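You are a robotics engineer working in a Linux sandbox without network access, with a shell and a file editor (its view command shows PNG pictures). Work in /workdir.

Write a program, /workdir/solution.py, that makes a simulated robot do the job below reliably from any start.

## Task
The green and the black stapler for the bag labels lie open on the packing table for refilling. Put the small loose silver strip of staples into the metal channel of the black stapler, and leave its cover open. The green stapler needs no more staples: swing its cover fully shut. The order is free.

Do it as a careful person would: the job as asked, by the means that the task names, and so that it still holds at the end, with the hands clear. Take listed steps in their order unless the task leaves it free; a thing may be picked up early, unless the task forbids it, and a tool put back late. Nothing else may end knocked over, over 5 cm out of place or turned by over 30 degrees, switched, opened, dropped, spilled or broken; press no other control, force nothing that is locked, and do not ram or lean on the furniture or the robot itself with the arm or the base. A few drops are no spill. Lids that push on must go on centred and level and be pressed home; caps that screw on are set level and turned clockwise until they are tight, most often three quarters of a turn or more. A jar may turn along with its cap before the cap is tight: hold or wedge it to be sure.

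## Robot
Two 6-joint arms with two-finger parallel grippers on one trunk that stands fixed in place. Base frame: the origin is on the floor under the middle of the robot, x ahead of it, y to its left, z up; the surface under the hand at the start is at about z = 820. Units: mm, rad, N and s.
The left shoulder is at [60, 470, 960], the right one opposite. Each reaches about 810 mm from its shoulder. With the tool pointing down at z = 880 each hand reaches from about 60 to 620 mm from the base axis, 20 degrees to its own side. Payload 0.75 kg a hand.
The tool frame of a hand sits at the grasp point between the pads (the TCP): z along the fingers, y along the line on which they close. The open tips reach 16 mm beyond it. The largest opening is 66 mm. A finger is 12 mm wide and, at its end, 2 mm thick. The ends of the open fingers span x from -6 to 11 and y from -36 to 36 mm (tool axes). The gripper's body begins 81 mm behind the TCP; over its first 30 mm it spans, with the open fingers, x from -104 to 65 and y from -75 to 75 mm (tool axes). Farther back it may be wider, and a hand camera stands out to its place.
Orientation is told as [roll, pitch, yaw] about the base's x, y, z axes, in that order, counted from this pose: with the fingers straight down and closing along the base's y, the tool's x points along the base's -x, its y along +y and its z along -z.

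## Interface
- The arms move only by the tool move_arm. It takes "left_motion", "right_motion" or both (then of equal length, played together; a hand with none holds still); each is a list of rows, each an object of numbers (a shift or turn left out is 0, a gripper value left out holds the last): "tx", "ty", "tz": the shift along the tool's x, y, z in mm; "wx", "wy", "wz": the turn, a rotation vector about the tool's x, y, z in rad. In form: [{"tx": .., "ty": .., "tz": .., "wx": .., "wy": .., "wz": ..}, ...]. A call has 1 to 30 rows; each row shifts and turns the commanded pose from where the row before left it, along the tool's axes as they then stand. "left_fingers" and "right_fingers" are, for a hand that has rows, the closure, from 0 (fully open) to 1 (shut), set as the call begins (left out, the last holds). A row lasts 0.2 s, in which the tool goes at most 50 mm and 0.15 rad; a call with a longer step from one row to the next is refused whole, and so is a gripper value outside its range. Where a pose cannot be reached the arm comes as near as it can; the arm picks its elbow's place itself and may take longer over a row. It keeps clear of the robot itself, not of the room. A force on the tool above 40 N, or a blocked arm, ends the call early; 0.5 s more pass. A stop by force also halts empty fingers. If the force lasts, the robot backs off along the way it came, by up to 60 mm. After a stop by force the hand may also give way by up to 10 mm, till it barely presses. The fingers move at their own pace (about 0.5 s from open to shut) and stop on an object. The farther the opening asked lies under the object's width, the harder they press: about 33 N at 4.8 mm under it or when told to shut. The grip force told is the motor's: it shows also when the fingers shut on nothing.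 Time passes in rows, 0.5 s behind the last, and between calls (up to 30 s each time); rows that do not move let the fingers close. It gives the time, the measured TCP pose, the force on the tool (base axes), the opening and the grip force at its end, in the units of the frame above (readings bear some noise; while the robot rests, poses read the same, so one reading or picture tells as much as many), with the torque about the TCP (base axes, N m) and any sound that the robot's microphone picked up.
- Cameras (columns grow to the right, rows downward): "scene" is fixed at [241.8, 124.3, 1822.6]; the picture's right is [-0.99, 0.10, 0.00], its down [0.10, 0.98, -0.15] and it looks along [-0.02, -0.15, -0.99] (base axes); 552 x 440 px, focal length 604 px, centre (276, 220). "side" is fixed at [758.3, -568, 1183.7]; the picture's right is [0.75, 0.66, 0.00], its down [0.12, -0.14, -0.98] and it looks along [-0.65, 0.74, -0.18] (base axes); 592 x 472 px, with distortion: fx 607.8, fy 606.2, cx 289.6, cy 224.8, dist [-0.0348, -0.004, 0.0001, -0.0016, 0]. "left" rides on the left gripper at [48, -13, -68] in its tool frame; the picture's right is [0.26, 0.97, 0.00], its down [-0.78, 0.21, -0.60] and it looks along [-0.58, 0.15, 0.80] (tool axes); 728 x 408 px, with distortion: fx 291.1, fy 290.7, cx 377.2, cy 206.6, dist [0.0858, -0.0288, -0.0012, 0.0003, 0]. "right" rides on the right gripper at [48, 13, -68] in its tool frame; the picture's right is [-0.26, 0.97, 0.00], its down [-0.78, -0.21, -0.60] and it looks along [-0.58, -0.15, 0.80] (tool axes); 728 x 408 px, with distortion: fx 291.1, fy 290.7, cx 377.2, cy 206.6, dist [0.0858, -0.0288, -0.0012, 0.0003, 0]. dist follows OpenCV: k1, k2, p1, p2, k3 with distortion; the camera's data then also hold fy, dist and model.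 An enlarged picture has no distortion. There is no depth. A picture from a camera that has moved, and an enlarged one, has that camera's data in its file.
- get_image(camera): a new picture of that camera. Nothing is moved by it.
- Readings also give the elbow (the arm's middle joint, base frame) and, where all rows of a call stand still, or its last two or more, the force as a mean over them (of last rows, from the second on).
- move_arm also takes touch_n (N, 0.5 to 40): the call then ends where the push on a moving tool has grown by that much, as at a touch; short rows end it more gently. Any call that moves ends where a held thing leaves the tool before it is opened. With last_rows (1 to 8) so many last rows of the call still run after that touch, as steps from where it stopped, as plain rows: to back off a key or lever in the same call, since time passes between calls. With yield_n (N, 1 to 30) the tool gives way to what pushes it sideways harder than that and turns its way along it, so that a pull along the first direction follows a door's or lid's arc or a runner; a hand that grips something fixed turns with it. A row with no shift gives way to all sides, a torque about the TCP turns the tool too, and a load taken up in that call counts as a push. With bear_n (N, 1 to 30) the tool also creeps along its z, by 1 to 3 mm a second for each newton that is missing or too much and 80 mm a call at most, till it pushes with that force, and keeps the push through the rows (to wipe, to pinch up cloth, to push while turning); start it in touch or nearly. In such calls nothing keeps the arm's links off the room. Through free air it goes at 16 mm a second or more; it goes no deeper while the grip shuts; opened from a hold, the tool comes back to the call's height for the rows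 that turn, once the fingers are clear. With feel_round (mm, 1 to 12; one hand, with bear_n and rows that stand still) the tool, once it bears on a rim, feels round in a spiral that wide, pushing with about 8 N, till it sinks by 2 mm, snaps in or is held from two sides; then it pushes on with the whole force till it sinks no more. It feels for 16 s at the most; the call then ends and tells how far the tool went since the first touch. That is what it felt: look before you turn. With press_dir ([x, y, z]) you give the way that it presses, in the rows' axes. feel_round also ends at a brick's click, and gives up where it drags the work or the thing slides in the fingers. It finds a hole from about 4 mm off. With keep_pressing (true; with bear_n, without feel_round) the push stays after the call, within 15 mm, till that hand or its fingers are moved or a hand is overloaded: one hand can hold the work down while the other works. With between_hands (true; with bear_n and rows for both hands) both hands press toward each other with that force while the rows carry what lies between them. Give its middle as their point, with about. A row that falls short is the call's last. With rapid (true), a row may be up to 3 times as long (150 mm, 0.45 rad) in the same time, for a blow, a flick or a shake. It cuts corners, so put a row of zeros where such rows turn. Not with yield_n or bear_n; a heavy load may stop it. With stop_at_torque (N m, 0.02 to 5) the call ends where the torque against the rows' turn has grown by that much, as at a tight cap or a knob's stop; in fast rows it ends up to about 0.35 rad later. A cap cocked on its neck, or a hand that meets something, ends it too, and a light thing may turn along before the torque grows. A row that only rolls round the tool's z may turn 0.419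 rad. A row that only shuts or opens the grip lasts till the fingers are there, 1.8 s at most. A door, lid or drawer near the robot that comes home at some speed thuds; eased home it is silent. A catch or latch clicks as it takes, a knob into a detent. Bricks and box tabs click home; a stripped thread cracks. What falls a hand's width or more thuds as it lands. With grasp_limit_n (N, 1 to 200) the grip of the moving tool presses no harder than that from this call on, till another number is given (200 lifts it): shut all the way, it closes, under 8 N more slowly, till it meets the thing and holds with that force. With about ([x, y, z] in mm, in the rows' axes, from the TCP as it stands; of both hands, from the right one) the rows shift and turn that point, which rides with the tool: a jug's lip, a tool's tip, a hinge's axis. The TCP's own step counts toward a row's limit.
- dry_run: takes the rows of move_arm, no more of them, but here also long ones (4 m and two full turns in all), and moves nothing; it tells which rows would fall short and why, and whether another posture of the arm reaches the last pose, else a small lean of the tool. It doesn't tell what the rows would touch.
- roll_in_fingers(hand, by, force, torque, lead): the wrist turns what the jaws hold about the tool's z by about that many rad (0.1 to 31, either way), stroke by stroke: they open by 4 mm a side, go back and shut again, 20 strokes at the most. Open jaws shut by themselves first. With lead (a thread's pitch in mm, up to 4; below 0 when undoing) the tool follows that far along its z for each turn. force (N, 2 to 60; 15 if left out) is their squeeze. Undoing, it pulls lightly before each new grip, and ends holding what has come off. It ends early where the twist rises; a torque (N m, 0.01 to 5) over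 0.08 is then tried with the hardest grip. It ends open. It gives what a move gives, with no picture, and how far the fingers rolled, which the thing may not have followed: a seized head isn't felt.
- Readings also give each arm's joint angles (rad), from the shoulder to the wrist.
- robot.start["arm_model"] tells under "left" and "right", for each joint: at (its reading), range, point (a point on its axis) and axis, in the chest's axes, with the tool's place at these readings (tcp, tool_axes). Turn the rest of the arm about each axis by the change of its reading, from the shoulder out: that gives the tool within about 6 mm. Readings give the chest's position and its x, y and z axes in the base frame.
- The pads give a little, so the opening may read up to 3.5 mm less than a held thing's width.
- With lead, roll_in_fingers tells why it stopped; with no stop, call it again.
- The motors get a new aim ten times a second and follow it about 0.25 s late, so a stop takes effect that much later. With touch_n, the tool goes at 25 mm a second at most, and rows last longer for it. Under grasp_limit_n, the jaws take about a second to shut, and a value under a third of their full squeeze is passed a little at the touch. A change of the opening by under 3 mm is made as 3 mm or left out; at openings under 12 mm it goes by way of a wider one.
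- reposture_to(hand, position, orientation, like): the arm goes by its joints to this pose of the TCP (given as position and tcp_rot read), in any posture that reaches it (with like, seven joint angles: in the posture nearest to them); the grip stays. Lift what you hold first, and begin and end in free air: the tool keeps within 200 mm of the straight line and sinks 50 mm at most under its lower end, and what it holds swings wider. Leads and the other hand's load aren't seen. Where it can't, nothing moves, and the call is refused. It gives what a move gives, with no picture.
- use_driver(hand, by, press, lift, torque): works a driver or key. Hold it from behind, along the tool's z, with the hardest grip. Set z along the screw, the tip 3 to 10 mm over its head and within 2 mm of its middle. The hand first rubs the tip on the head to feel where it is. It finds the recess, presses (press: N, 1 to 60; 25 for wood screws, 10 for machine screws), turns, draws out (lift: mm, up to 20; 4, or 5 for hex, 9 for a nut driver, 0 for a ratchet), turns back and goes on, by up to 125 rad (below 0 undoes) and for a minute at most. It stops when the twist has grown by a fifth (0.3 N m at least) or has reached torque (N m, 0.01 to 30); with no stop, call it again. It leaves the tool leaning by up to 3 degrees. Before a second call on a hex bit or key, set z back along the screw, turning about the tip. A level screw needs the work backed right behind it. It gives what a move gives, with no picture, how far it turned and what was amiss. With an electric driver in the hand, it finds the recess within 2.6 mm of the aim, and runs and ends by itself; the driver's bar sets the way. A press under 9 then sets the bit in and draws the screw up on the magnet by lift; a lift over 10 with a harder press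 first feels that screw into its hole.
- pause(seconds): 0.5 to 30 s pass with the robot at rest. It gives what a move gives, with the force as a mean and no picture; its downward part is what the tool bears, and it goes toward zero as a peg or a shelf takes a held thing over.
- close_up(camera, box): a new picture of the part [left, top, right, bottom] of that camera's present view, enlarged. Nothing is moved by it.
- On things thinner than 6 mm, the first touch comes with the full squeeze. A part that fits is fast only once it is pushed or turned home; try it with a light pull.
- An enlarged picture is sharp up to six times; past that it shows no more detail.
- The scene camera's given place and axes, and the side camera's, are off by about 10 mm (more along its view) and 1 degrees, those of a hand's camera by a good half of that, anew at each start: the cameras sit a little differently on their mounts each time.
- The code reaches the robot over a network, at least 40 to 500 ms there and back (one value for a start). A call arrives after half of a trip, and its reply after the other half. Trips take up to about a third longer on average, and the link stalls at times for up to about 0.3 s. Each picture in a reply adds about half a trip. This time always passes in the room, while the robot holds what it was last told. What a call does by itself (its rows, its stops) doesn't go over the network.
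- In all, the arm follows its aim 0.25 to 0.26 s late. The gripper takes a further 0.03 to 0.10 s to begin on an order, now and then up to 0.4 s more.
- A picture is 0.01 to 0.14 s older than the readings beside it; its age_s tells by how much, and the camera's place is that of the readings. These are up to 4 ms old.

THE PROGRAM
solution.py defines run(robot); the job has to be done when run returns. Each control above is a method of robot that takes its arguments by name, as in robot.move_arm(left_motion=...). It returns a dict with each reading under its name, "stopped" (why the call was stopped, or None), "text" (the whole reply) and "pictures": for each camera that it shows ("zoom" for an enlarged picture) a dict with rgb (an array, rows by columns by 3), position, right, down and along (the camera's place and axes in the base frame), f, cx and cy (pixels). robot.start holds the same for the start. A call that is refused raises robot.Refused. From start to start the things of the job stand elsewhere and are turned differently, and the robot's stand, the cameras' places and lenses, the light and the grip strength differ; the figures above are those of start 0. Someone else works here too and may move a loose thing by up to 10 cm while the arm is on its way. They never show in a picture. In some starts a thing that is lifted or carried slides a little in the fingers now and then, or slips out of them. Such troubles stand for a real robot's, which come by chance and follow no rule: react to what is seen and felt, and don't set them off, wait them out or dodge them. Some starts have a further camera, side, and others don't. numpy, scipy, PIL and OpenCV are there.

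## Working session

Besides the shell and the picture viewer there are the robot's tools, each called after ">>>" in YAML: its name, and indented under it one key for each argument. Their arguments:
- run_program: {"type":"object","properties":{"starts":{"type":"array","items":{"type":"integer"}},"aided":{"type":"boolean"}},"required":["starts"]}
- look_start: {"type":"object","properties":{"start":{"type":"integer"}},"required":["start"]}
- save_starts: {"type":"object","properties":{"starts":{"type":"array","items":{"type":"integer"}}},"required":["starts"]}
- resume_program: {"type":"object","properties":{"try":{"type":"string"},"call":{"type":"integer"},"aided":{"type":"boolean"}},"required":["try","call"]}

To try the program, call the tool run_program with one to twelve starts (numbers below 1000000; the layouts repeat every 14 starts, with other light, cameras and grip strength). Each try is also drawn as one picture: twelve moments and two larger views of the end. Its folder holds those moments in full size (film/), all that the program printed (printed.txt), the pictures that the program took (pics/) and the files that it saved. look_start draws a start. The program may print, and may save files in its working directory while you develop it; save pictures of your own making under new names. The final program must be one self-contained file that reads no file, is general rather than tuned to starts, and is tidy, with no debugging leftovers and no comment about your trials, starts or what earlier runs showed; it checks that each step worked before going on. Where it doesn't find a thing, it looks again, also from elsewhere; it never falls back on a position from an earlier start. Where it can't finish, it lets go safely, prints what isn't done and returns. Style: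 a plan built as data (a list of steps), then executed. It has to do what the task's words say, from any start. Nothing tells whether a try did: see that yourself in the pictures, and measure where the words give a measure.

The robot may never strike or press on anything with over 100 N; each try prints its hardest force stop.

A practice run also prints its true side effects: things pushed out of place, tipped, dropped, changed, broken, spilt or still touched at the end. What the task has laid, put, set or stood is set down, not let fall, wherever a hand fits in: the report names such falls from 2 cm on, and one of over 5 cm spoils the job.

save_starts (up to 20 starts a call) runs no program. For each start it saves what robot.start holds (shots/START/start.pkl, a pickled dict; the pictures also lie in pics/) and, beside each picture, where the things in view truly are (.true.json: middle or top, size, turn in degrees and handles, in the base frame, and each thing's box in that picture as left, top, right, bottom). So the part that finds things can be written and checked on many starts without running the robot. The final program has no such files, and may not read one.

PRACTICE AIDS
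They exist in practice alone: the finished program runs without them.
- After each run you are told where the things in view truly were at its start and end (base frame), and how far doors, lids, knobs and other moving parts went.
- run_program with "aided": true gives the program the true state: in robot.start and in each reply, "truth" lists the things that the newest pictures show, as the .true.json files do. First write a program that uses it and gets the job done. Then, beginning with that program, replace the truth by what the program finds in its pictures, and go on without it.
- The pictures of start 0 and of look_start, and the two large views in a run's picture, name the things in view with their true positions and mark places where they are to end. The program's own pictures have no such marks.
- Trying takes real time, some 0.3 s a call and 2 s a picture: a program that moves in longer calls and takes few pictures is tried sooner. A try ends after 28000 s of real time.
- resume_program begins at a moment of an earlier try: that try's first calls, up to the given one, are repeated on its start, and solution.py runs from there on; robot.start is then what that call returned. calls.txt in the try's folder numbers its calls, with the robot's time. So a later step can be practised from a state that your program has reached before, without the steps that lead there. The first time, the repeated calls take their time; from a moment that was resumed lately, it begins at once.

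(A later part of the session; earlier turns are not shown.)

>>> run_program:
  starts: [6,12]

```text
start 6: the program ran to its end; ended at 235 s after 136 calls; force stops 0; side effects: none; picture: runs/020_start6/film.png
truly, at the start (base frame, mm): staple strip middle [335.0, 316.0, 822.0], turned -80.0 degrees; black stapler staple channel top [382.0, 28.0, 848.0], turned -45.0 degrees; green stapler cover middle [300.0, -120.0, 865.0], turned to 125.0 degrees (shut 4.0, open 125.0); black stapler cover middle [295.0, 115.0, 872.0], turned to 125.0 degrees (shut 4.0, open 125.0); black stapler magazine middle [372.0, 38.0, 845.0], turned to 14.0 degrees (shut 14.0, open 0.0); green stapler magazine middle [365.0, -185.0, 843.0], turned to 14.0 degrees (shut 14.0, open 0.0); black stapler middle [369.0, 41.0, 835.0], turned -45.0 degrees; green stapler middle [362.0, -182.0, 835.0], turned -45.0 degrees; paper label middle [482.0, 48.0, 820.0], its own corners [[470.0, 16.0, 820.0], [500.0, 19.0, 820.0], [494.0, 80.0, 820.0], [464.0, 77.0, 820.0]], 100% lying open; sweet bun middle [514.0, 131.0, 839.0]; sweet bun middle [513.0, 188.0, 838.0]; sweet bun middle [571.0, 129.0, 839.0]; open film bag middle [571.0, 157.0, 835.0]; sweet bun middle [571.0, 187.0, 839.0]; paper label middle [493.0, 305.0, 821.0], its own corners [[492.0, 339.0, 821.0], [465.0, 325.0, 821.0], [494.0, 270.0, 820.0], [521.0, 285.0, 820.0]], 100% lying open; paper label middle [532.0, 262.0, 821.0], its own corners [[498.0, 258.0, 821.0], [514.0, 233.0, 820.0], [566.0, 266.0, 820.0], [550.0, 291.0, 821.0]], 100% lying open
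truly, at the end (base frame, mm): staple strip middle [375.0, 34.0, 848.0], turned -44.0 degrees; black stapler staple channel top [382.0, 28.0, 848.0], turned -45.0 degrees; green stapler cover middle [359.0, -179.0, 863.0], turned to 4.5 degrees (shut 4.0, open 125.0); paper label middle [486.0, 368.0, 820.0], its own corners [[452.0, 365.0, 820.0], [467.0, 339.0, 820.0], [520.0, 370.0, 820.0], [505.0, 396.0, 820.0]], 100% lying open; sweet bun middle [560.0, 542.0, 839.0]; sweet bun middle [553.0, 600.0, 839.0]; paper label middle [490.0, 350.0, 820.0], its own corners [[457.0, 341.0, 820.0], [476.0, 318.0, 820.0], [523.0, 358.0, 820.0], [504.0, 381.0, 821.0]], 100% lying open; paper label middle [482.0, 322.0, 820.0], its own corners [[475.0, 356.0, 821.0], [451.0, 337.0, 820.0], [489.0, 288.0, 820.0], [513.0, 307.0, 820.0]], 100% lying open; paper label middle [498.0, 326.0, 821.0], its own corners [[502.0, 292.0, 821.0], [527.0, 308.0, 821.0], [494.0, 360.0, 821.0], [469.0, 344.0, 821.0]], 100% lying open; paper label middle [518.0, 332.0, 820.0], its own corners [[518.0, 297.0, 820.0], [545.0, 311.0, 820.0], [518.0, 366.0, 821.0], [491.0, 353.0, 821.0]], 100% lying open; paper label middle [493.0, 305.0, 821.0], its own corners [[492.0, 339.0, 821.0], [465.0, 325.0, 821.0], [494.0, 270.0, 820.0], [521.0, 285.0, 820.0]], 100% lying open; sweet bun middle [616.0, 547.0, 839.0]; open film bag middle [614.0, 577.0, 835.0]; sweet bun middle [609.0, 605.0, 838.0]; foil wrapper middle [418.0, -514.0, 708.0], its own corners [[369.0, -487.0, 700.0], [379.0, -553.0, 700.0], [467.0, -535.0, 701.0], [459.0, -477.0, 700.0]], 90% lying open; paper label middle [508.0, 296.0, 821.0], its own corners [[475.0, 285.0, 821.0], [496.0, 264.0, 820.0], [541.0, 307.0, 820.0], [520.0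, 328.0, 821.0]], 100% lying open
truly, parts that move: green stapler cover turns from 4 (shut) to 125 (open) degrees: 125 at the start, 4.5 to 125 on the way, 4.5 at the end; black stapler cover turns from 4 (shut) to 125 (open) degrees: 125 at the start, 125 to 125 on the way, 125 at the end; black stapler magazine turns from 14 (shut) to 0 (open) degrees: 14 at the start, 14 to 14 on the way, 14 at the end; green stapler magazine turns from 14 (shut) to 0 (open) degrees: 14 at the start, 14 to 14 on the way, 14 at the end
pinch_cover: the green stapler isn't where it was
pick_strip: the strip of staples isn't where it was
Done: shut the green stapler
Done: put the strip into the black stapler

start 12: the program ran to its end; ended at 161 s after 105 calls; force stops 0; side effects: none; picture: runs/020_start12/film.png
truly, at the start (base frame, mm): staple strip middle [447.0, 35.0, 822.0], turned -135.0 degrees; black stapler staple channel top [432.0, -22.0, 848.0], turned -45.0 degrees; green stapler cover middle [350.0, -170.0, 865.0], turned to 125.0 degrees (shut 4.0, open 125.0); green stapler magazine middle [415.0, -235.0, 843.0], turned to 14.0 degrees (shut 14.0, open 0.0); green stapler middle [412.0, -232.0, 835.0], turned -45.0 degrees; sweet bun middle [610.0, 492.0, 839.0]; sweet bun middle [603.0, 550.0, 839.0]; paper label middle [536.0, 318.0, 820.0], its own corners [[502.0, 315.0, 820.0], [517.0, 289.0, 820.0], [570.0, 320.0, 820.0], [555.0, 346.0, 820.0]], 100% lying open; paper label middle [540.0, 300.0, 820.0], its own corners [[507.0, 291.0, 820.0], [526.0, 268.0, 820.0], [573.0, 308.0, 820.0], [554.0, 331.0, 821.0]], 100% lying open; paper label middle [532.0, 272.0, 820.0], its own corners [[525.0, 306.0, 821.0], [501.0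, 287.0, 820.0], [539.0, 238.0, 820.0], [563.0, 257.0, 820.0]], 100% lying open; paper label middle [548.0, 276.0, 821.0], its own corners [[552.0, 242.0, 821.0], [577.0, 258.0, 821.0], [544.0, 310.0, 821.0], [519.0, 294.0, 821.0]], 100% lying open; black stapler magazine middle [422.0, -12.0, 845.0], turned to 14.0 degrees (shut 14.0, open 0.0); sweet bun middle [666.0, 497.0, 839.0]; open film bag middle [664.0, 527.0, 835.0]; paper label middle [568.0, 282.0, 820.0], its own corners [[568.0, 247.0, 820.0], [595.0, 261.0, 820.0], [568.0, 316.0, 821.0], [541.0, 303.0, 821.0]], 100% lying open; sweet bun middle [659.0, 555.0, 838.0]
truly, at the end (base frame, mm): staple strip middle [424.0, -14.0, 848.0], turned -47.0 degrees; black stapler staple channel top [432.0, -22.0, 848.0], turned -45.0 degrees; green stapler cover middle [408.0, -232.0, 863.0], turned to 4.5 degrees (shut 4.0, open 125.0); sweet bun middle [603.0, 550.0, 839.0]; green stapler magazine middle [413.0, -236.0, 843.0], turned to 14.0 degrees (shut 14.0, open 0.0); sweet bun middle [610.0, 492.0, 839.0]; paper label middle [536.0, 318.0, 820.0], its own corners [[502.0, 315.0, 820.0], [517.0, 289.0, 820.0], [570.0, 320.0, 820.0], [555.0, 346.0, 820.0]], 100% lying open; green stapler middle [410.0, -233.0, 835.0], turned -46.0 degrees; paper label middle [540.0, 300.0, 820.0], its own corners [[507.0, 291.0, 820.0], [526.0, 268.0, 820.0], [573.0, 308.0, 820.0], [554.0, 331.0, 821.0]], 100% lying open
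truly, parts that move: green stapler cover turns from 4 (shut) to 125 (open) degrees: 125 at the start, 4.5 to 125 on the way, 4.5 at the end; green stapler magazine turns from 14 (shut) to 0 (open) degrees: 14 at the start, 14 to 14 on the way, 14 at the end; black stapler magazine turns from 14 (shut) to 0 (open) degrees: 14 at the start, 14 to 14 on the way, 14 at the end; black stapler cover turns from 4 (shut) to 125 (open) degrees: 125 at the start, 125 to 125 on the way, 125 at the end
Done: shut the green stapler
Done: put the strip into the black stapler
```

```bash
cd /workdir && ls && wc -l src/* && cat runs/020_start6/dev.txt | head -150
```

```text
old
pics
runs
shots
solution.py
src
start0
tools
view
  251 src/a_motion.py
  170 src/b_view.py
  176 src/c_things.py
  194 src/d_hand.py
   77 src/dev.py
  369 src/e_job.py
   51 src/f_plan.py
   51 src/t_data.py
   32 src/t_green.py
   23 src/t_id.py
   11 src/t_job.py
   35 src/t_pick.py
    8 src/t_shape.py
 1448 total
> survey 0.0 0.0
> overview 0.0 0.0
  spot s 1.00 [337. 294.] 
  spot b 1.00 [334.  55.] 
  spot g 1.00 [ 326. -172.] 
  calibrate True [-4.2  0.5  1.1]
  spot g 1.00 [ 324. -153.] 
  0g ok 0.90 z1.0 tip=[ 17.1 -51.2 193. ] d=[ -3.7 -13.1  -4.3] e=-4.3 [ 2.7 -2.6  1.4] p=[ 335. -145.] [-39.8 142.1  14. ]
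  1g ok 0.96 z2.8 tip=[-37.6 -26.2 200.9] d=[ 3.5 -2.7  1.6] e=-0.6 [ 1.6  1.  -2.2] p=[ 327. -148.] [-43.5 137.2  14. ]
  2g ok 0.75 z2.4 tip=[ 49.5  -8.  196.5] d=[-1.8  2.4 -2.1] e=-2.6 [ 1.4  0.6 -3.4] p=[ 328. -148.] [-44.7 137.3  13.9]
> pinch_cover 4.5 22.7
  3g FAIL 0.68 z2.7 tip=[-97.2   0.6 129.6] d=[0. 0. 0.] e=-2.6 [ 1.4  0.6 -3.4] p=[ 328. -148.] [-44.7 137.3  13.9]
SETBACK pinch_cover the green stapler isn't where it was
> let_go 4.5 30.6
> survey 4.5 32.2
  spot g 1.00 [ 329. -148.] 
  4g ok 0.88 z1.0 tip=[  2.  -21.  199.5] d=[-2.5 -1.4 -0.2] e=-2.8 [ 1.5  0.2 -3.4] p=[ 331. -149.] [-44.9 138.4  14. ]
  5g ok 0.96 z2.8 tip=[-38.5 -24.6 199. ] d=[0.4 0.7 2.2] e=-0.5 [ 1.6  1.  -3.5] p=[ 329. -149.] [-44.8 137.4  13.9]
  6g ok 0.81 z2.4 tip=[ 44.9 -13.8 197.9] d=[-3.7  0.4 -2.5] e=-3.1 [ 1.   0.  -3.9] p=[ 330. -150.] [-45.1 137.9  13.8]
> pinch_cover 4.5 44.1
  7g ok 0.72 z2.7 tip=[-96.4   1.9 128.6] d=[ 0.8 -1.  -1.6] e=-4.7 [ 3.5 -0.4 -3.2] p=[ 330. -150.] [-45.1 138.   13.8]
> swing_cover 4.5 57.2
  8g ok 0.90 z3.0 tip=[  6.7 -16.9 202. ] d=[2.2 1.9 0.9] e=-3.7 [ 1.7  0.5 -3. ] p=[ 330. -150.] [-45.4  79.5  13.7]
> pinch_cover 4.5 71.9
  9g ok 0.95 z2.4 tip=[-20.7  -0.7 155. ] d=[-0.8 -0.5 -0.9] e=-4.7 [ 3.6  0.1 -2.1] p=[ 330. -150.] [-45.4  79.5  13.7]
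> swing_cover 4.5 90.7
    ! t=96.1 p=[ 383.3 -203.7  870.9] F=15 op=23.1 elbow=1.61 lag=[ -6  -6 -12   6   8  -5]  heard: click
  10g ok 0.97 z3.6 tip=[ 14.5 -17.4 196.1] d=[11.3  0.8 -6.3] e=-11.0 [ 1.8  1.3 -2.1] p=[ 330. -149.] [-45.7  18.   13.7]
> survey 4.5 109.1
  calibrate True [ 2.5 -3.8 -4.8]
  spot b 1.00 [330.  83.] 
  11b ok 1.00 z1.0 tip=[ 38.6 -30.1 195.3] d=[-1.2  2.3  0. ] e=0.0 [-0.3  1.3 -0.3] p=[329.  80.] [-43.6 137.4  14.1]
  12b ok 0.99 z1.9 tip=[-15.1 -16.  182.6] d=[-0.5  1.  -1.2] e=-1.1 [-0.9  1.4 -1.7] p=[329.  80.] [-45.1 137.6  13.9]
  13b ok 0.96 z2.0 tip=[ 64.4  -4.4 201.9] d=[-1.5 -1.4  1.3] e=0.1 [-0.6  1.2 -1.3] p=[329.  80.] [-44.6 137.7  13.9]
> inspect_channel 122.4 109.1
  14b ok 1.00 z2.0 tip=[ 40.    3.5 118.5] d=[-4.1  1.5  0.3] e=0.4 [ 0.   1.  -1.1] p=[329.  80.] [-44.6 137.6  14. ]
  end 0.02 at 50.4
  15b ok 0.97 z1.7 tip=[32.5 -1.1 62.8] d=[-0.1 -0.8  0.6] e=1.0 [ 0.2  1.3 -1.1] p=[329.  80.] [-44.7 137.6  14. ]
  end 0.02 at 41.4
  16b ok 1.00 z1.6 tip=[61.7  1.3 49.8] d=[ 0.5  0.4 -0.6] e=0.3 [ 0.2  1.2 -1.4] p=[329.  80.] [-44.9 137.6  14. ]
  end 0.04 at 48.2
> find_strip 134.1 109.1
  spot s 1.00 [337. 315.] 
  17s ok 1.00 z1.0 tip=[-27.9  38.3 171.2] d=[ 0.4 -3.4 -3.8] e=-3.4 [-0.2  1.8 -1.4] p=[335. 314.] [100.1]
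  18s ok 1.00/0.88/0.64 z3.8 tip=[ 1.4 -0.2 58.9] d=[ 1.1 -0.6  1.2] e=-0.3 [ 0.4  1.1 -1.3] p=[336. 315.] [99.9]
> pick_strip 147.4 109.1
  way [180.   0.   0.]
  19s ok 1.00 z3.4 tip=[ 1.7  0.3 57.9] d=[ 0.2  0.2 -0.1] e=-0.4 [ 0.3  1.  -1.3] p=[337. 315.] [99.9]
  20s FAIL 0.00 z3.6 tip=[-0.1  0.1 22.9] d=[0. 0. 0.] e=-0.4 [ 0.3  1.  -1.3] p=[337. 315.] [99.9]
SETBACK pick_strip the strip of staples isn't where it was
> let_go 152.1 109.1
> survey 155.1 109.1
> inspect_channel 155.1 109.1
  21b ok 1.00 z2.0 tip=[ 42.9   0.8 116.2] d=[-0.   0.3 -0.2] e=0.2 [ 0.2  1.1 -1.3] p=[329.  80.] [-44.9 137.6  14. ]
  end 0.02 at 51.8
  22b ok 0.98 z1.7 tip=[29.7 -1.8 60.5] d=[-0.4 -0.4  1.1] e=1.3 [ 0.2  1.3 -1.4] p=[329.  80.] [-45.  137.6  14.1]
  end 0.02 at 38.0
  23b ok 0.97 z1.6 tip=[64.2 -1.3 49.5] d=[ 0.7 -0.1 -1.1] e=0.2 [ 0.1  1.3 -1.3] p=[329.  80.] [-44.9 137.6  14. ]
  end 0.03 at 57.2
> find_strip 164.7 109.1
  spot s 1.00 [306. 243.] 
  24s ok 1.00 z1.0 tip=[ 55.2  -5.7 171.5] d=[-1.7 -1.  -3.9] e=-3.7 [ 0.4  1.5 -1.3] p=[305. 245.] [98.8]
  25s ok 1.00/0.85/0.62 z3.8 tip=[ 8.1 -3.5 59.4] d=[ 3.3 -1.7  1.4] e=-0.3 [ 0.2  0.9 -1.3] p=[306. 244.] [98.6]
> pick_strip 177.7 109.1
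  way [180.   4.   0.]
  26s ok 1.00 z3.4 tip=[ 6.7  0.3 58.7] d=[-0.   0.1  0. ] e=-0.3 [ 0.2  0.8 -1.4] p=[306. 244.] [98.5]
  27s ok 1.00 z3.6 tip=[ 1.1 -0.4 24.5] d=[0.3 0.1 0.2] e=-0.0 [ 0.2  0.7 -1.4] p=[306. 244.] [98.5]
  28s ok 1.00 z3.9 tip=[ 1.2 -0.7  9.3] d=[-0.  -0.2  0.2] e=0.1 [ 0.3  0.7 -1.3] p=[306. 244.] [98.5]
  29s ok 1.00 z4.1 tip=[0.5 0.6 1.4] d=[ 0.1 -0.  -0. ] e=0.1 [ 0.3  0.7 -1.2] p=[306. 244.] [98.5]
   30held [-0.6  1.6  4.1] 8.5
> carry_strip 196.9 109.1
  31b ok 0.97 z1.5 tip=[59.8  1.6 40.2] d=[0.  0.1 0. ] e=0.2 [ 0.2  1.2 -1.3] p=[329.  80.] [-44.9 137.6  14. ]
> insert_strip 203.1 109.1
  32b ok 1.00 z2.3 tip=[63.7 -0.1 35.6] d=[-0.1 -0.1 -0.3] e=-0.0 [ 0.2  1.1 -1.3] p=[329.  80.] [-44.8 137.6  14. ]
  33b ok 1.00 z2.2 tip=[66.4  0.1 34.1] d=[ 0.2 -0.1  0.1] e=0.0 [ 0.2  1.  -1.4] p=[329.  80.] [-44.8 137.6  14. ]
   34last [-0.6  1.6  4.1] 8.5
  release [-0.79, -0.02, -0.43] [0.  0.  0.1] [-1.5, -0.47, -0.73]
> inspect_channel 222.3 109.1
  35b ok 0.95 z1.7 tip=[31.6  0.8 59.2] d=[-0.8  0.2  1.1] e=1.1 [ 0.1  1.3 -1.3] p=[329.  79.] [-44.9 137.6  14. ]
  end 0.79 at 50.0
  36b ok 0.99 z1.6 tip=[63.5  0.7 49.6] d=[ 0.4  0.  -0.9] e=0.2 [ 0.1  1.2 -1.3] p=[329.  80.] [-44.9 137.6  14. ]
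  end 0.72 at 50.4
```

```bash
cd /workdir && cat src/e_job.py
```

```text
STRIP, SIDEWAYS_STRIP, UPTURNED_STRIP = Strip("upright"), Strip("sideways"), Strip("upturned")
BLACK_STAPLER = Stapler("black stapler", 123.0, DARK, Stapler.OPEN - 0.1)
GREEN_STAPLER = Stapler("green stapler", 104.5, GREEN, Stapler.SHUT)
WORK_AREA = np.array([[170.0, -450.0], [600.0, 480.0]])
SAFE_HEIGHT = TABLE + 160.0
SEAT = 68.0                 # Where along the channel, from the pivot, the middle of the strip goes.
BY_SIDES, BY_ENDS = (0.0, np.pi), (np.pi / 2, -np.pi / 2)       # The hand's yaw against the strip's.
LEANS = np.radians([0, 4, 8, 12, 16])
TUMBLE = np.radians([-38, 47])      # The hand's lean before and after it turns the strip over.


def limits(thing, area):
    """The bounds of a thing's parameters if it lies anywhere in that area."""
    return np.hstack([area, [[-4.0], [4.0]], thing.bounds])


def holding(hold):
    """The hand's pose over the middle of the strip that it holds: so far ahead, so high, leaning by so much."""
    return tool_pose((hold[0], 0, hold[1]), 0.0, hold[2])


def raised(frame, height):
    return pose(Z * height) @ frame


def backed(frame, distance):
    """The hand's pose drawn back along its fingers."""
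    return frame @ pose(-Z * distance)


def channel(first, last):
    """The corners of that stretch of the channel, in the stapler's frame."""
    return hinged(block([first, last], [-7, 7], [Stapler.WALL]), Stapler.RISE)


class Job:
    """The steps of the job and what they have found out."""

    def __init__(self, robot):
        self.robot = robot
        self.left, self.right = Hand(robot, "left"), Hand(robot, "right")
        self.places, self.tracks, self.surveyed = {}, {}, set()
        self.scene = self.hold = self.source = self.clearing = None
        self.shut = self.loaded = False

    # Finding things

    def rise(self, hand):
        """Takes the hand up to where nothing on the table is in its way."""
        if hand.pose[2, 3] < SAFE_HEIGHT - 30:
            back = backed(hand.pose, 45)
            above = hand.eased(raised(back, SAFE_HEIGHT - back[2, 3]), hand.pose[:3, 3])
            hand.follow(between(hand.pose, back) + between(back, above))
        hand.regain_command()

    def park(self, hand):
        """Takes the hand to its own side, out of the scene camera's view of the table."""
        goal = tool_pose([300, 520 if hand is self.left else -520, TABLE + 280], 0.0)
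        if np.linalg.norm(hand.pose[:3, 3] - goal[:3, 3]) > 40:
            self.rise(hand)
            hand.go(goal, step=40)

    def overview(self):
        """Notes roughly where the things lie, as the scene camera shows them."""
        for hand in (self.left, self.right):
            self.park(hand)
        self.scene = View(self.robot.get_image(camera="scene")["pictures"]["scene"])
        for thing in (STRIP, BLACK_STAPLER, GREEN_STAPLER):
            params, score = spot(self.scene, thing, *limits(thing, WORK_AREA))
            if score > thing.least_score:
                self.places[thing] = params

    def guesses(self, hand, thing):
        """Where to look for a thing: where it was last seen, where the scene camera shows it now, then all over."""
        for anew in (False, False, True, False):
            if anew:
                self.overview()
            if thing in self.places:
                yield self.places.pop(thing)
        side = 1 if hand is self.left else -1
        for x, y in ((330, 60), (330, 200), (330, 340), (430, 270), (430, 130), (400, 0)):
            yield np.r_[x, side * y, hand.bearing(np.array([x, side * y, 0])), thing.bounds[1]]

    def lookout(self, hand, thing, params):
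        """A pose from which the hand's camera sees the thing well: a stapler from the side, against the table."""
        point = carry(lying(*params[:3]), thing.anchor)
        yaw = hand.bearing(point)
        if isinstance(thing, Stapler):
            yaw = min(params[2] + np.array([1.7, -1.7]), key=lambda angle: abs(wrapped(angle - yaw / 3)))
        return hand.aimed(point, yaw, 270)

    def sightings(self, hand, thing, *other_models):
        """Searches with the hand's camera, and gives a track wherever the thing seems to be."""
        for params in self.guesses(hand, thing):
            self.rise(hand)
            hand.go(self.lookout(hand, thing, params), step=40)
            if not hand.calibrated:
                hand.calibrate()
            if abs(hand.opening - 14) > 6:
                hand.grip(14)
            view = hand.look()
            for model in (thing, *other_models):
                track = Track(hand, model, params)
                if track.spot(view, *limits(model, params[:2] + [[-140], [140]])):
                    self.tracks[thing], self.places[thing] = track, track.params
                    yield track
                    break
        raise Setback(f"the {thing.name} isn't to be seen")

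    def sight(self, thing, margin, points=None):
        """Checks that the thing is where it's expected, and refines its place."""
        track = self.tracks[thing]
        view = track.look(track.thing.body(track.params) if points is None else points, margin)
        if self.hold is not None:
            view.hide(carry(inverse(holding(self.hold)), STRIP.body() * [1.2, 1.05, 1.2]), self.left.mount, 3)
        if not track.match(view):
            self.surveyed.discard(thing)
            raise Setback(f"the {thing.name} isn't where it was")
        self.places[thing] = track.params
        return view

    def survey(self, hand, thing):
        """Finds a stapler and looks at it from two places, which also shows how the hand's readings are turned."""
        if thing not in self.surveyed:
            track = next(self.sightings(hand, thing))
            centre = self.lookout(hand, thing, track.params)
            for shift in (45, -45):
                hand.go(hand.eased(centre @ pose(Y * shift), track.frame[:3, 3], 0.9))
                self.sight(thing, 15)
            self.surveyed.add(thing)

    # The green stapler

    def pinch_cover(self):
        """Takes the cover of the green stapler by its sides."""
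        hand, track = self.right, self.tracks[GREEN_STAPLER]

        def hold(back):
            angle = track.params[3]
            point = hinged(np.array([[80.0, 0, 4 if angle > np.pi / 2 + 0.1 else -2]]), angle)[0]
            return track.read(backed(track.frame @ tool_pose(point, 0.0, np.clip(angle - 0.85, -0.5, 0.52)), back))

        self.surveyed.discard(GREEN_STAPLER)
        hand.grip(55)
        hand.go(hold(70))
        self.sight(GREEN_STAPLER, 15)
        hand.settle(hold(0), [2, 1, 2])
        hand.grip(0, grasp_limit_n=10)
        require(18 < hand.opening < 28, "the fingers didn't close on the cover")

    def swing_cover(self):
        """Turns the pinched cover about its pivot, as far as the wrist allows or till its catch clicks, and lets go."""
        hand, track = self.right, self.tracks[GREEN_STAPLER]
        start, angle = track.true(hand.pose), track.params[3]
        pivot, axis = carry(track.frame, Z * Stapler.PIVOT), track.frame[:3, 1]
        at = lambda goal: track.read(about(pivot, axis * (angle - goal)) @ start)
        goal = min(max(angle - np.radians(62), Stapler.SHUT + np.radians(4)), angle)
        hand.clicked, home = False, goal < Stapler.SHUT + np.radians(12)
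        hand.follow([at(a) for a in np.linspace(angle, goal, int((angle - goal) / 0.05) + 2)[1:]])
        while home and not hand.clicked and goal > Stapler.SHUT - np.radians(9):
            goal -= np.radians(2.5)
            hand.follow([at(goal)])
        hand.grip(55)
        hand.go(backed(hand.pose, 70))
        track.belief.mean[9] = max(goal, Stapler.SHUT)
        track.loosen([5, 5, 0.05, 0.08, 0])
        self.places[GREEN_STAPLER] = track.params
        hand.go(track.read(self.lookout(hand, GREEN_STAPLER, track.params)))
        self.sight(GREEN_STAPLER, 20)
        self.shut = hand.clicked and track.params[3] < Stapler.SHUT + np.radians(5)

    # The black stapler's channel

    def seat(self, hold, height=0.0):
        """The true pose of the hand that holds the strip in line with the channel, the fingertips that high over its walls."""
        magazine = self.tracks[BLACK_STAPLER].frame @ pose(Z * Stapler.PIVOT, turn(-Y * Stapler.RISE))
        return magazine @ holding((SEAT + hold[0], Stapler.WALL + height + 5 * abs(np.sin(hold[2])), hold[2]))

    def room(self, frame, opening):
        """How far the left hand, at that true pose, is from the black stapler."""
        track = self.tracks[BLACK_STAPLER]
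        return clearance(carry(track.frame, BLACK_STAPLER.body(track.params)), frame, opening)

    def inspect_channel(self):
        """Looks into the channel from two places; a strip's end that both show at the same place is that of a seated one."""
        hand, track = self.left, self.tracks[BLACK_STAPLER]
        lean = next((lean for lean in LEANS if hand.chain.ease(track.read(self.seat((0, 0, lean)))) > 1.0), LEANS[-1])
        stops, ends = [(-28, 35, 10), (0, 18, 8)], []
        if np.linalg.norm(hand.pose[:3, 3] - self.seat((0, 0, lean))[:3, 3]) > 60:
            stops.insert(0, (0, 90, 20))
        hand.grip(45)
        for ahead, height, margin in stops:
            goal = self.seat((ahead, 0, lean), height)
            hand.go(hand.eased(track.read(goal), goal[:3, 3] - Z * height, 0.9))
            view = self.sight(BLACK_STAPLER, margin, channel(5, 116))
            ends.append(strip_end(view, track.frame))
        self.loaded = np.minimum(*ends[-2:]).max() > 0.15

    # The strip

    def grasp(self, yaw, lean, roll):
        """The true pose of the hand with its fingertips beside the strip, just clear of the table."""
        track = self.tracks[STRIP]
        height = max(1.5, 0.9 + 5 * abs(np.sin(lean))) + self.span(yaw) / 2 * abs(np.sin(roll))
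        return track.frame @ tool_pose(Z * (height + (track.thing.height - Strip.HEIGHT) / 2), yaw, lean, roll)

    def span(self, yaw):
        """The strip's size between the fingers of a hand at that yaw."""
        return Strip.LENGTH if yaw in BY_ENDS else self.tracks[STRIP].thing.width

    def choose_grasp(self, yaws, backs=(0, 25, 50)):
        """The yaw, lean and roll that keep the hand clear of the stapler and the elbow bent, here and at the channel."""
        chain, options = self.left.chain, []
        for lean in (*LEANS, -LEANS[1]):
            there = chain.ease(self.tracks[BLACK_STAPLER].read(self.seat((0, 0, lean))))
            for yaw, roll in product(yaws, np.radians([0, 3, -3, 6, -6, 9, -9])):
                frame = self.grasp(yaw, lean, roll)
                angles = chain.posture(self.tracks[STRIP].read(frame))
                room = min(self.room(backed(frame, back), self.span(yaw) + 9) for back in backs)
                if angles is not None and room > 2:
                    cost = (15 * max(0.95 - angles[2], 0) + 15 * max(0.95 - there, 0) + max(20 - room, 0) / 6
                            + 3 * abs(lean) + 10 * abs(roll) + 0.1 * angles[5] ** 2 + 0.2 * abs(angles[5] - self.left.angles[5]))
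                    options.append((cost, yaw, lean, roll))
        return min(options)[1:] if options else None

    def hover(self, way):
        """Brings the hand some way over that grasp; it travels and turns higher up."""
        hand, track = self.left, self.tracks[STRIP]
        goal = hand.eased(track.read(backed(self.grasp(*way), 55)), track.frame[:3, 3], 0.8)
        step = inverse(hand.pose) @ goal
        if np.linalg.norm(step[:3, 3]) > 40 or np.linalg.norm(turn_of(step)) > 0.35:
            self.rise(hand)
            hand.go(hand.eased(raised(goal, 85), track.frame[:3, 3]))
        hand.settle(goal, [4, 4, 4])

    def find_strip(self):
        """Finds the strip, and tells from close by which way up it lies."""
        for track in self.sightings(self.left, STRIP, SIDEWAYS_STRIP):
            way = self.choose_grasp(BY_SIDES) or self.choose_grasp(BY_SIDES, backs=(50,))
            if way:
                self.hover(way)
                if track.match(track.look(track.thing.body(), 14), {STRIP: 0.0, SIDEWAYS_STRIP: 0.0, UPTURNED_STRIP: 0.12}):
                    return

    def take_strip(self, way):
        """Closes in on the strip, looking all the way, and lifts it a little."""
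        hand, track = self.left, self.tracks[STRIP]
        require(way, "the hand can't get at the strip")
        hand.grip(self.span(way[0]) + 9)
        self.hover(way)
        self.sight(STRIP, 18)
        for back, tolerance in ((22, [3, 3, 2]), (8, [2, 1, 1.5]), (0, [1.5, 0.8, 0.6])):
            hand.settle(track.read(backed(self.grasp(*way), back)), tolerance)
            self.sight(STRIP, 5 + back / 4)
        hand.settle(track.read(self.grasp(*way)), [2, 1, 0.7])
        hand.grip(0, grasp_limit_n=15)
        self.source = track.frame @ pose(axes=turn(Z * way[0]))
        held = inverse(self.source) @ track.true(hand.pose)
        self.hold = np.array([held[0, 3], held[2, 3], np.arcsin(held[0, 2])])
        hand.go(raised(hand.pose, 9))
        require(abs(hand.opening + 1 - self.span(way[0])) < 2.5, "the fingers don't hold the strip")

    def release(self):
        self.left.grip(self.left.opening + 12)
        self.hold = None

    def route(self, goal):
        """A path for the left hand to above a true pose, around the black stapler's cover and low over the table."""
        hand, track = self.left, self.tracks[BLACK_STAPLER]
        seat = self.seat(self.hold, 10)[:3, 3]
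        start, end = (raised(frame, seat[2] - frame[2, 3]) for frame in (track.true(hand.pose), goal))
        detours = [[(SEAT, 50)], [(20, 90)], [(-30, 130)], [(-90, 140), (40, 70)], [(-210, 130), (-40, 130), (SEAT, 50)]]
        options = []
        for detour, side in [([], 1), *product(detours, (1, -1))]:
            points = [carry(track.frame, [along, side * apart, seat[2] - TABLE]) for along, apart in detour]
            points.sort(key=lambda point: np.linalg.norm(point - start[:3, 3]) - np.linalg.norm(point - end[:3, 3]))
            for late in range(len(points) + 1):
                stops = [start, *(pose(point, (start if k < late else end)[:3, :3]) for k, point in enumerate(points)), end]
                path = [start] + [frame for a, b in zip(stops, stops[1:]) for frame in hand.chain.line(a, b, 15)]
                rooms = np.array([self.room(frame, hand.opening) for frame in path])
                excused = np.array([max(0, 80 - np.linalg.norm(frame[:3, 3] - seat)) / 4 for frame in path])
                ease = min(hand.chain.ease(track.read(frame)) for frame in path[::3])
                cost = max(30 - (rooms + excused).min(), 0) + 40 * max(0.9 - ease, 0) + 0.05 * len(path)
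                options.append((cost, len(options), path, rooms))
        path, rooms = min(options)[2:]
        return [track.read(raised(frame, -np.clip(room - 25, 0, seat[2] - TABLE - 12))) for frame, room in zip(path, rooms)]

    def set_down(self, place):
        """Puts the held strip on the table, with the hand turned like that frame."""
        hand, goal = self.left, place @ holding(self.hold)
        hand.follow(self.route(goal))
        hand.settle(self.tracks[STRIP].read(raised(goal, 1)), [5, 5, 1])
        self.release()
        self.places[STRIP] = np.r_[place[:2, 3], turn_of(place)[2]]

    def find_clearing(self):
        """A frame on bare table near the robot at which the hand, turned like it, can lean both ways to tumble the strip."""
        wood, options = colour_classes(self.scene)[..., WOOD], []
        for x, y, yaw in product((300, 330, 360), range(200, 441, 40), BY_ENDS):
            place = lying(x, y, yaw)
            frames = [place @ holding((0, 5, lean)) for lean in (*TUMBLE, 0)]
            bare = sample(wood, self.scene.pixels(carry(place, block(range(-50, 51, 10), range(-50, 51, 10), [0])))).mean()
            ease = min(self.left.chain.ease(frame) for frame in frames)
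            room = min(self.room(frame, 40) for frame in frames)
            options.append((min(ease, 1.2) + min(room, 80) / 100 + 5 * bare - x / 1000, len(options), place))
        return max(options)[2]

    def tumble_strip(self, yaw):
        """Takes the strip by its ends and turns it onto its next side."""
        hand, track = self.left, self.tracks[STRIP]
        self.take_strip((yaw, TUMBLE[0], 0.0))
        start, middle = track.true(hand.pose), carry(track.frame, Z * (9 + track.thing.height / 2))
        path = [about(middle, -self.source[:3, 1] * angle) @ start for angle in np.linspace(0, np.ptp(TUMBLE), 16)[1:]]
        hand.follow([track.read(frame) for frame in path])
        hand.settle(track.read(raised(path[-1], -9 + 1.7 + (track.thing.width - track.thing.height) / 2)), [1, 4, 1])
        self.release()

    def right_strip(self):
        """Sees to it that the strip stands on its legs, with room for the fingers at its sides."""
        for _ in range(7):
            track = self.tracks[STRIP]
            if track.thing is STRIP and self.choose_grasp(BY_SIDES):
                return
            if self.clearing is None:
                self.clearing = self.find_clearing()
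            offset = inverse(track.frame) @ self.clearing
            yaw = min(BY_ENDS, key=lambda angle: abs(wrapped(angle - turn_of(offset)[2])))
            if np.linalg.norm(offset[:3, 3]) < 30 and abs(wrapped(yaw - turn_of(offset)[2])) < 0.3:
                self.tumble_strip(yaw)
            else:
                way = self.choose_grasp(BY_SIDES) or self.choose_grasp(BY_ENDS)
                self.take_strip(way)
                self.set_down(self.clearing if way[0] in BY_ENDS else lying(*self.clearing[:2, 3], 0.0))
            self.find_strip()
        raise Setback("the strip doesn't come to stand on its legs")

    def pick_strip(self):
        self.take_strip(self.choose_grasp(BY_SIDES))

    def carry_strip(self):
        self.left.follow(self.route(self.seat(self.hold, 10)))
        self.sight(BLACK_STAPLER, 8, channel(5, 116))

    def insert_strip(self):
        """Lowers the strip till the fingertips nearly touch the channel's walls, and lets it go."""
        hand, track = self.left, self.tracks[BLACK_STAPLER]
        for height, tolerance in ((4.0, [4, 0.5, 1.0]), (0.9, [5, 0.3, 0.6])):
            hand.settle(track.read(self.seat(self.hold, height)), tolerance)
            self.sight(BLACK_STAPLER, 4, channel(25, SEAT + 10))
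        hand.settle(track.read(self.seat(self.hold, 0.9)), [5, 0.35, 0.7])
        require(hand.opening > 5, "the fingers don't hold the strip")
        self.release()
        track.loosen([2, 2, 0.02, 0, 0])
        hand.go(backed(hand.pose, 20))

    def let_go(self, hand):
        """After a setback: sets down what the hand still holds, and withdraws it."""
        if hand is self.left and self.hold is not None:
            if hand.opening > 2:
                hand.go(raised(hand.pose, 10))
                hand.regain_command()
                self.set_down(self.source)
            else:
                self.hold, self.places[STRIP] = None, np.r_[hand.pose[:2, 3], 0]
        elif hand is self.right:
            hand.grip(55)
        self.rise(hand)
```

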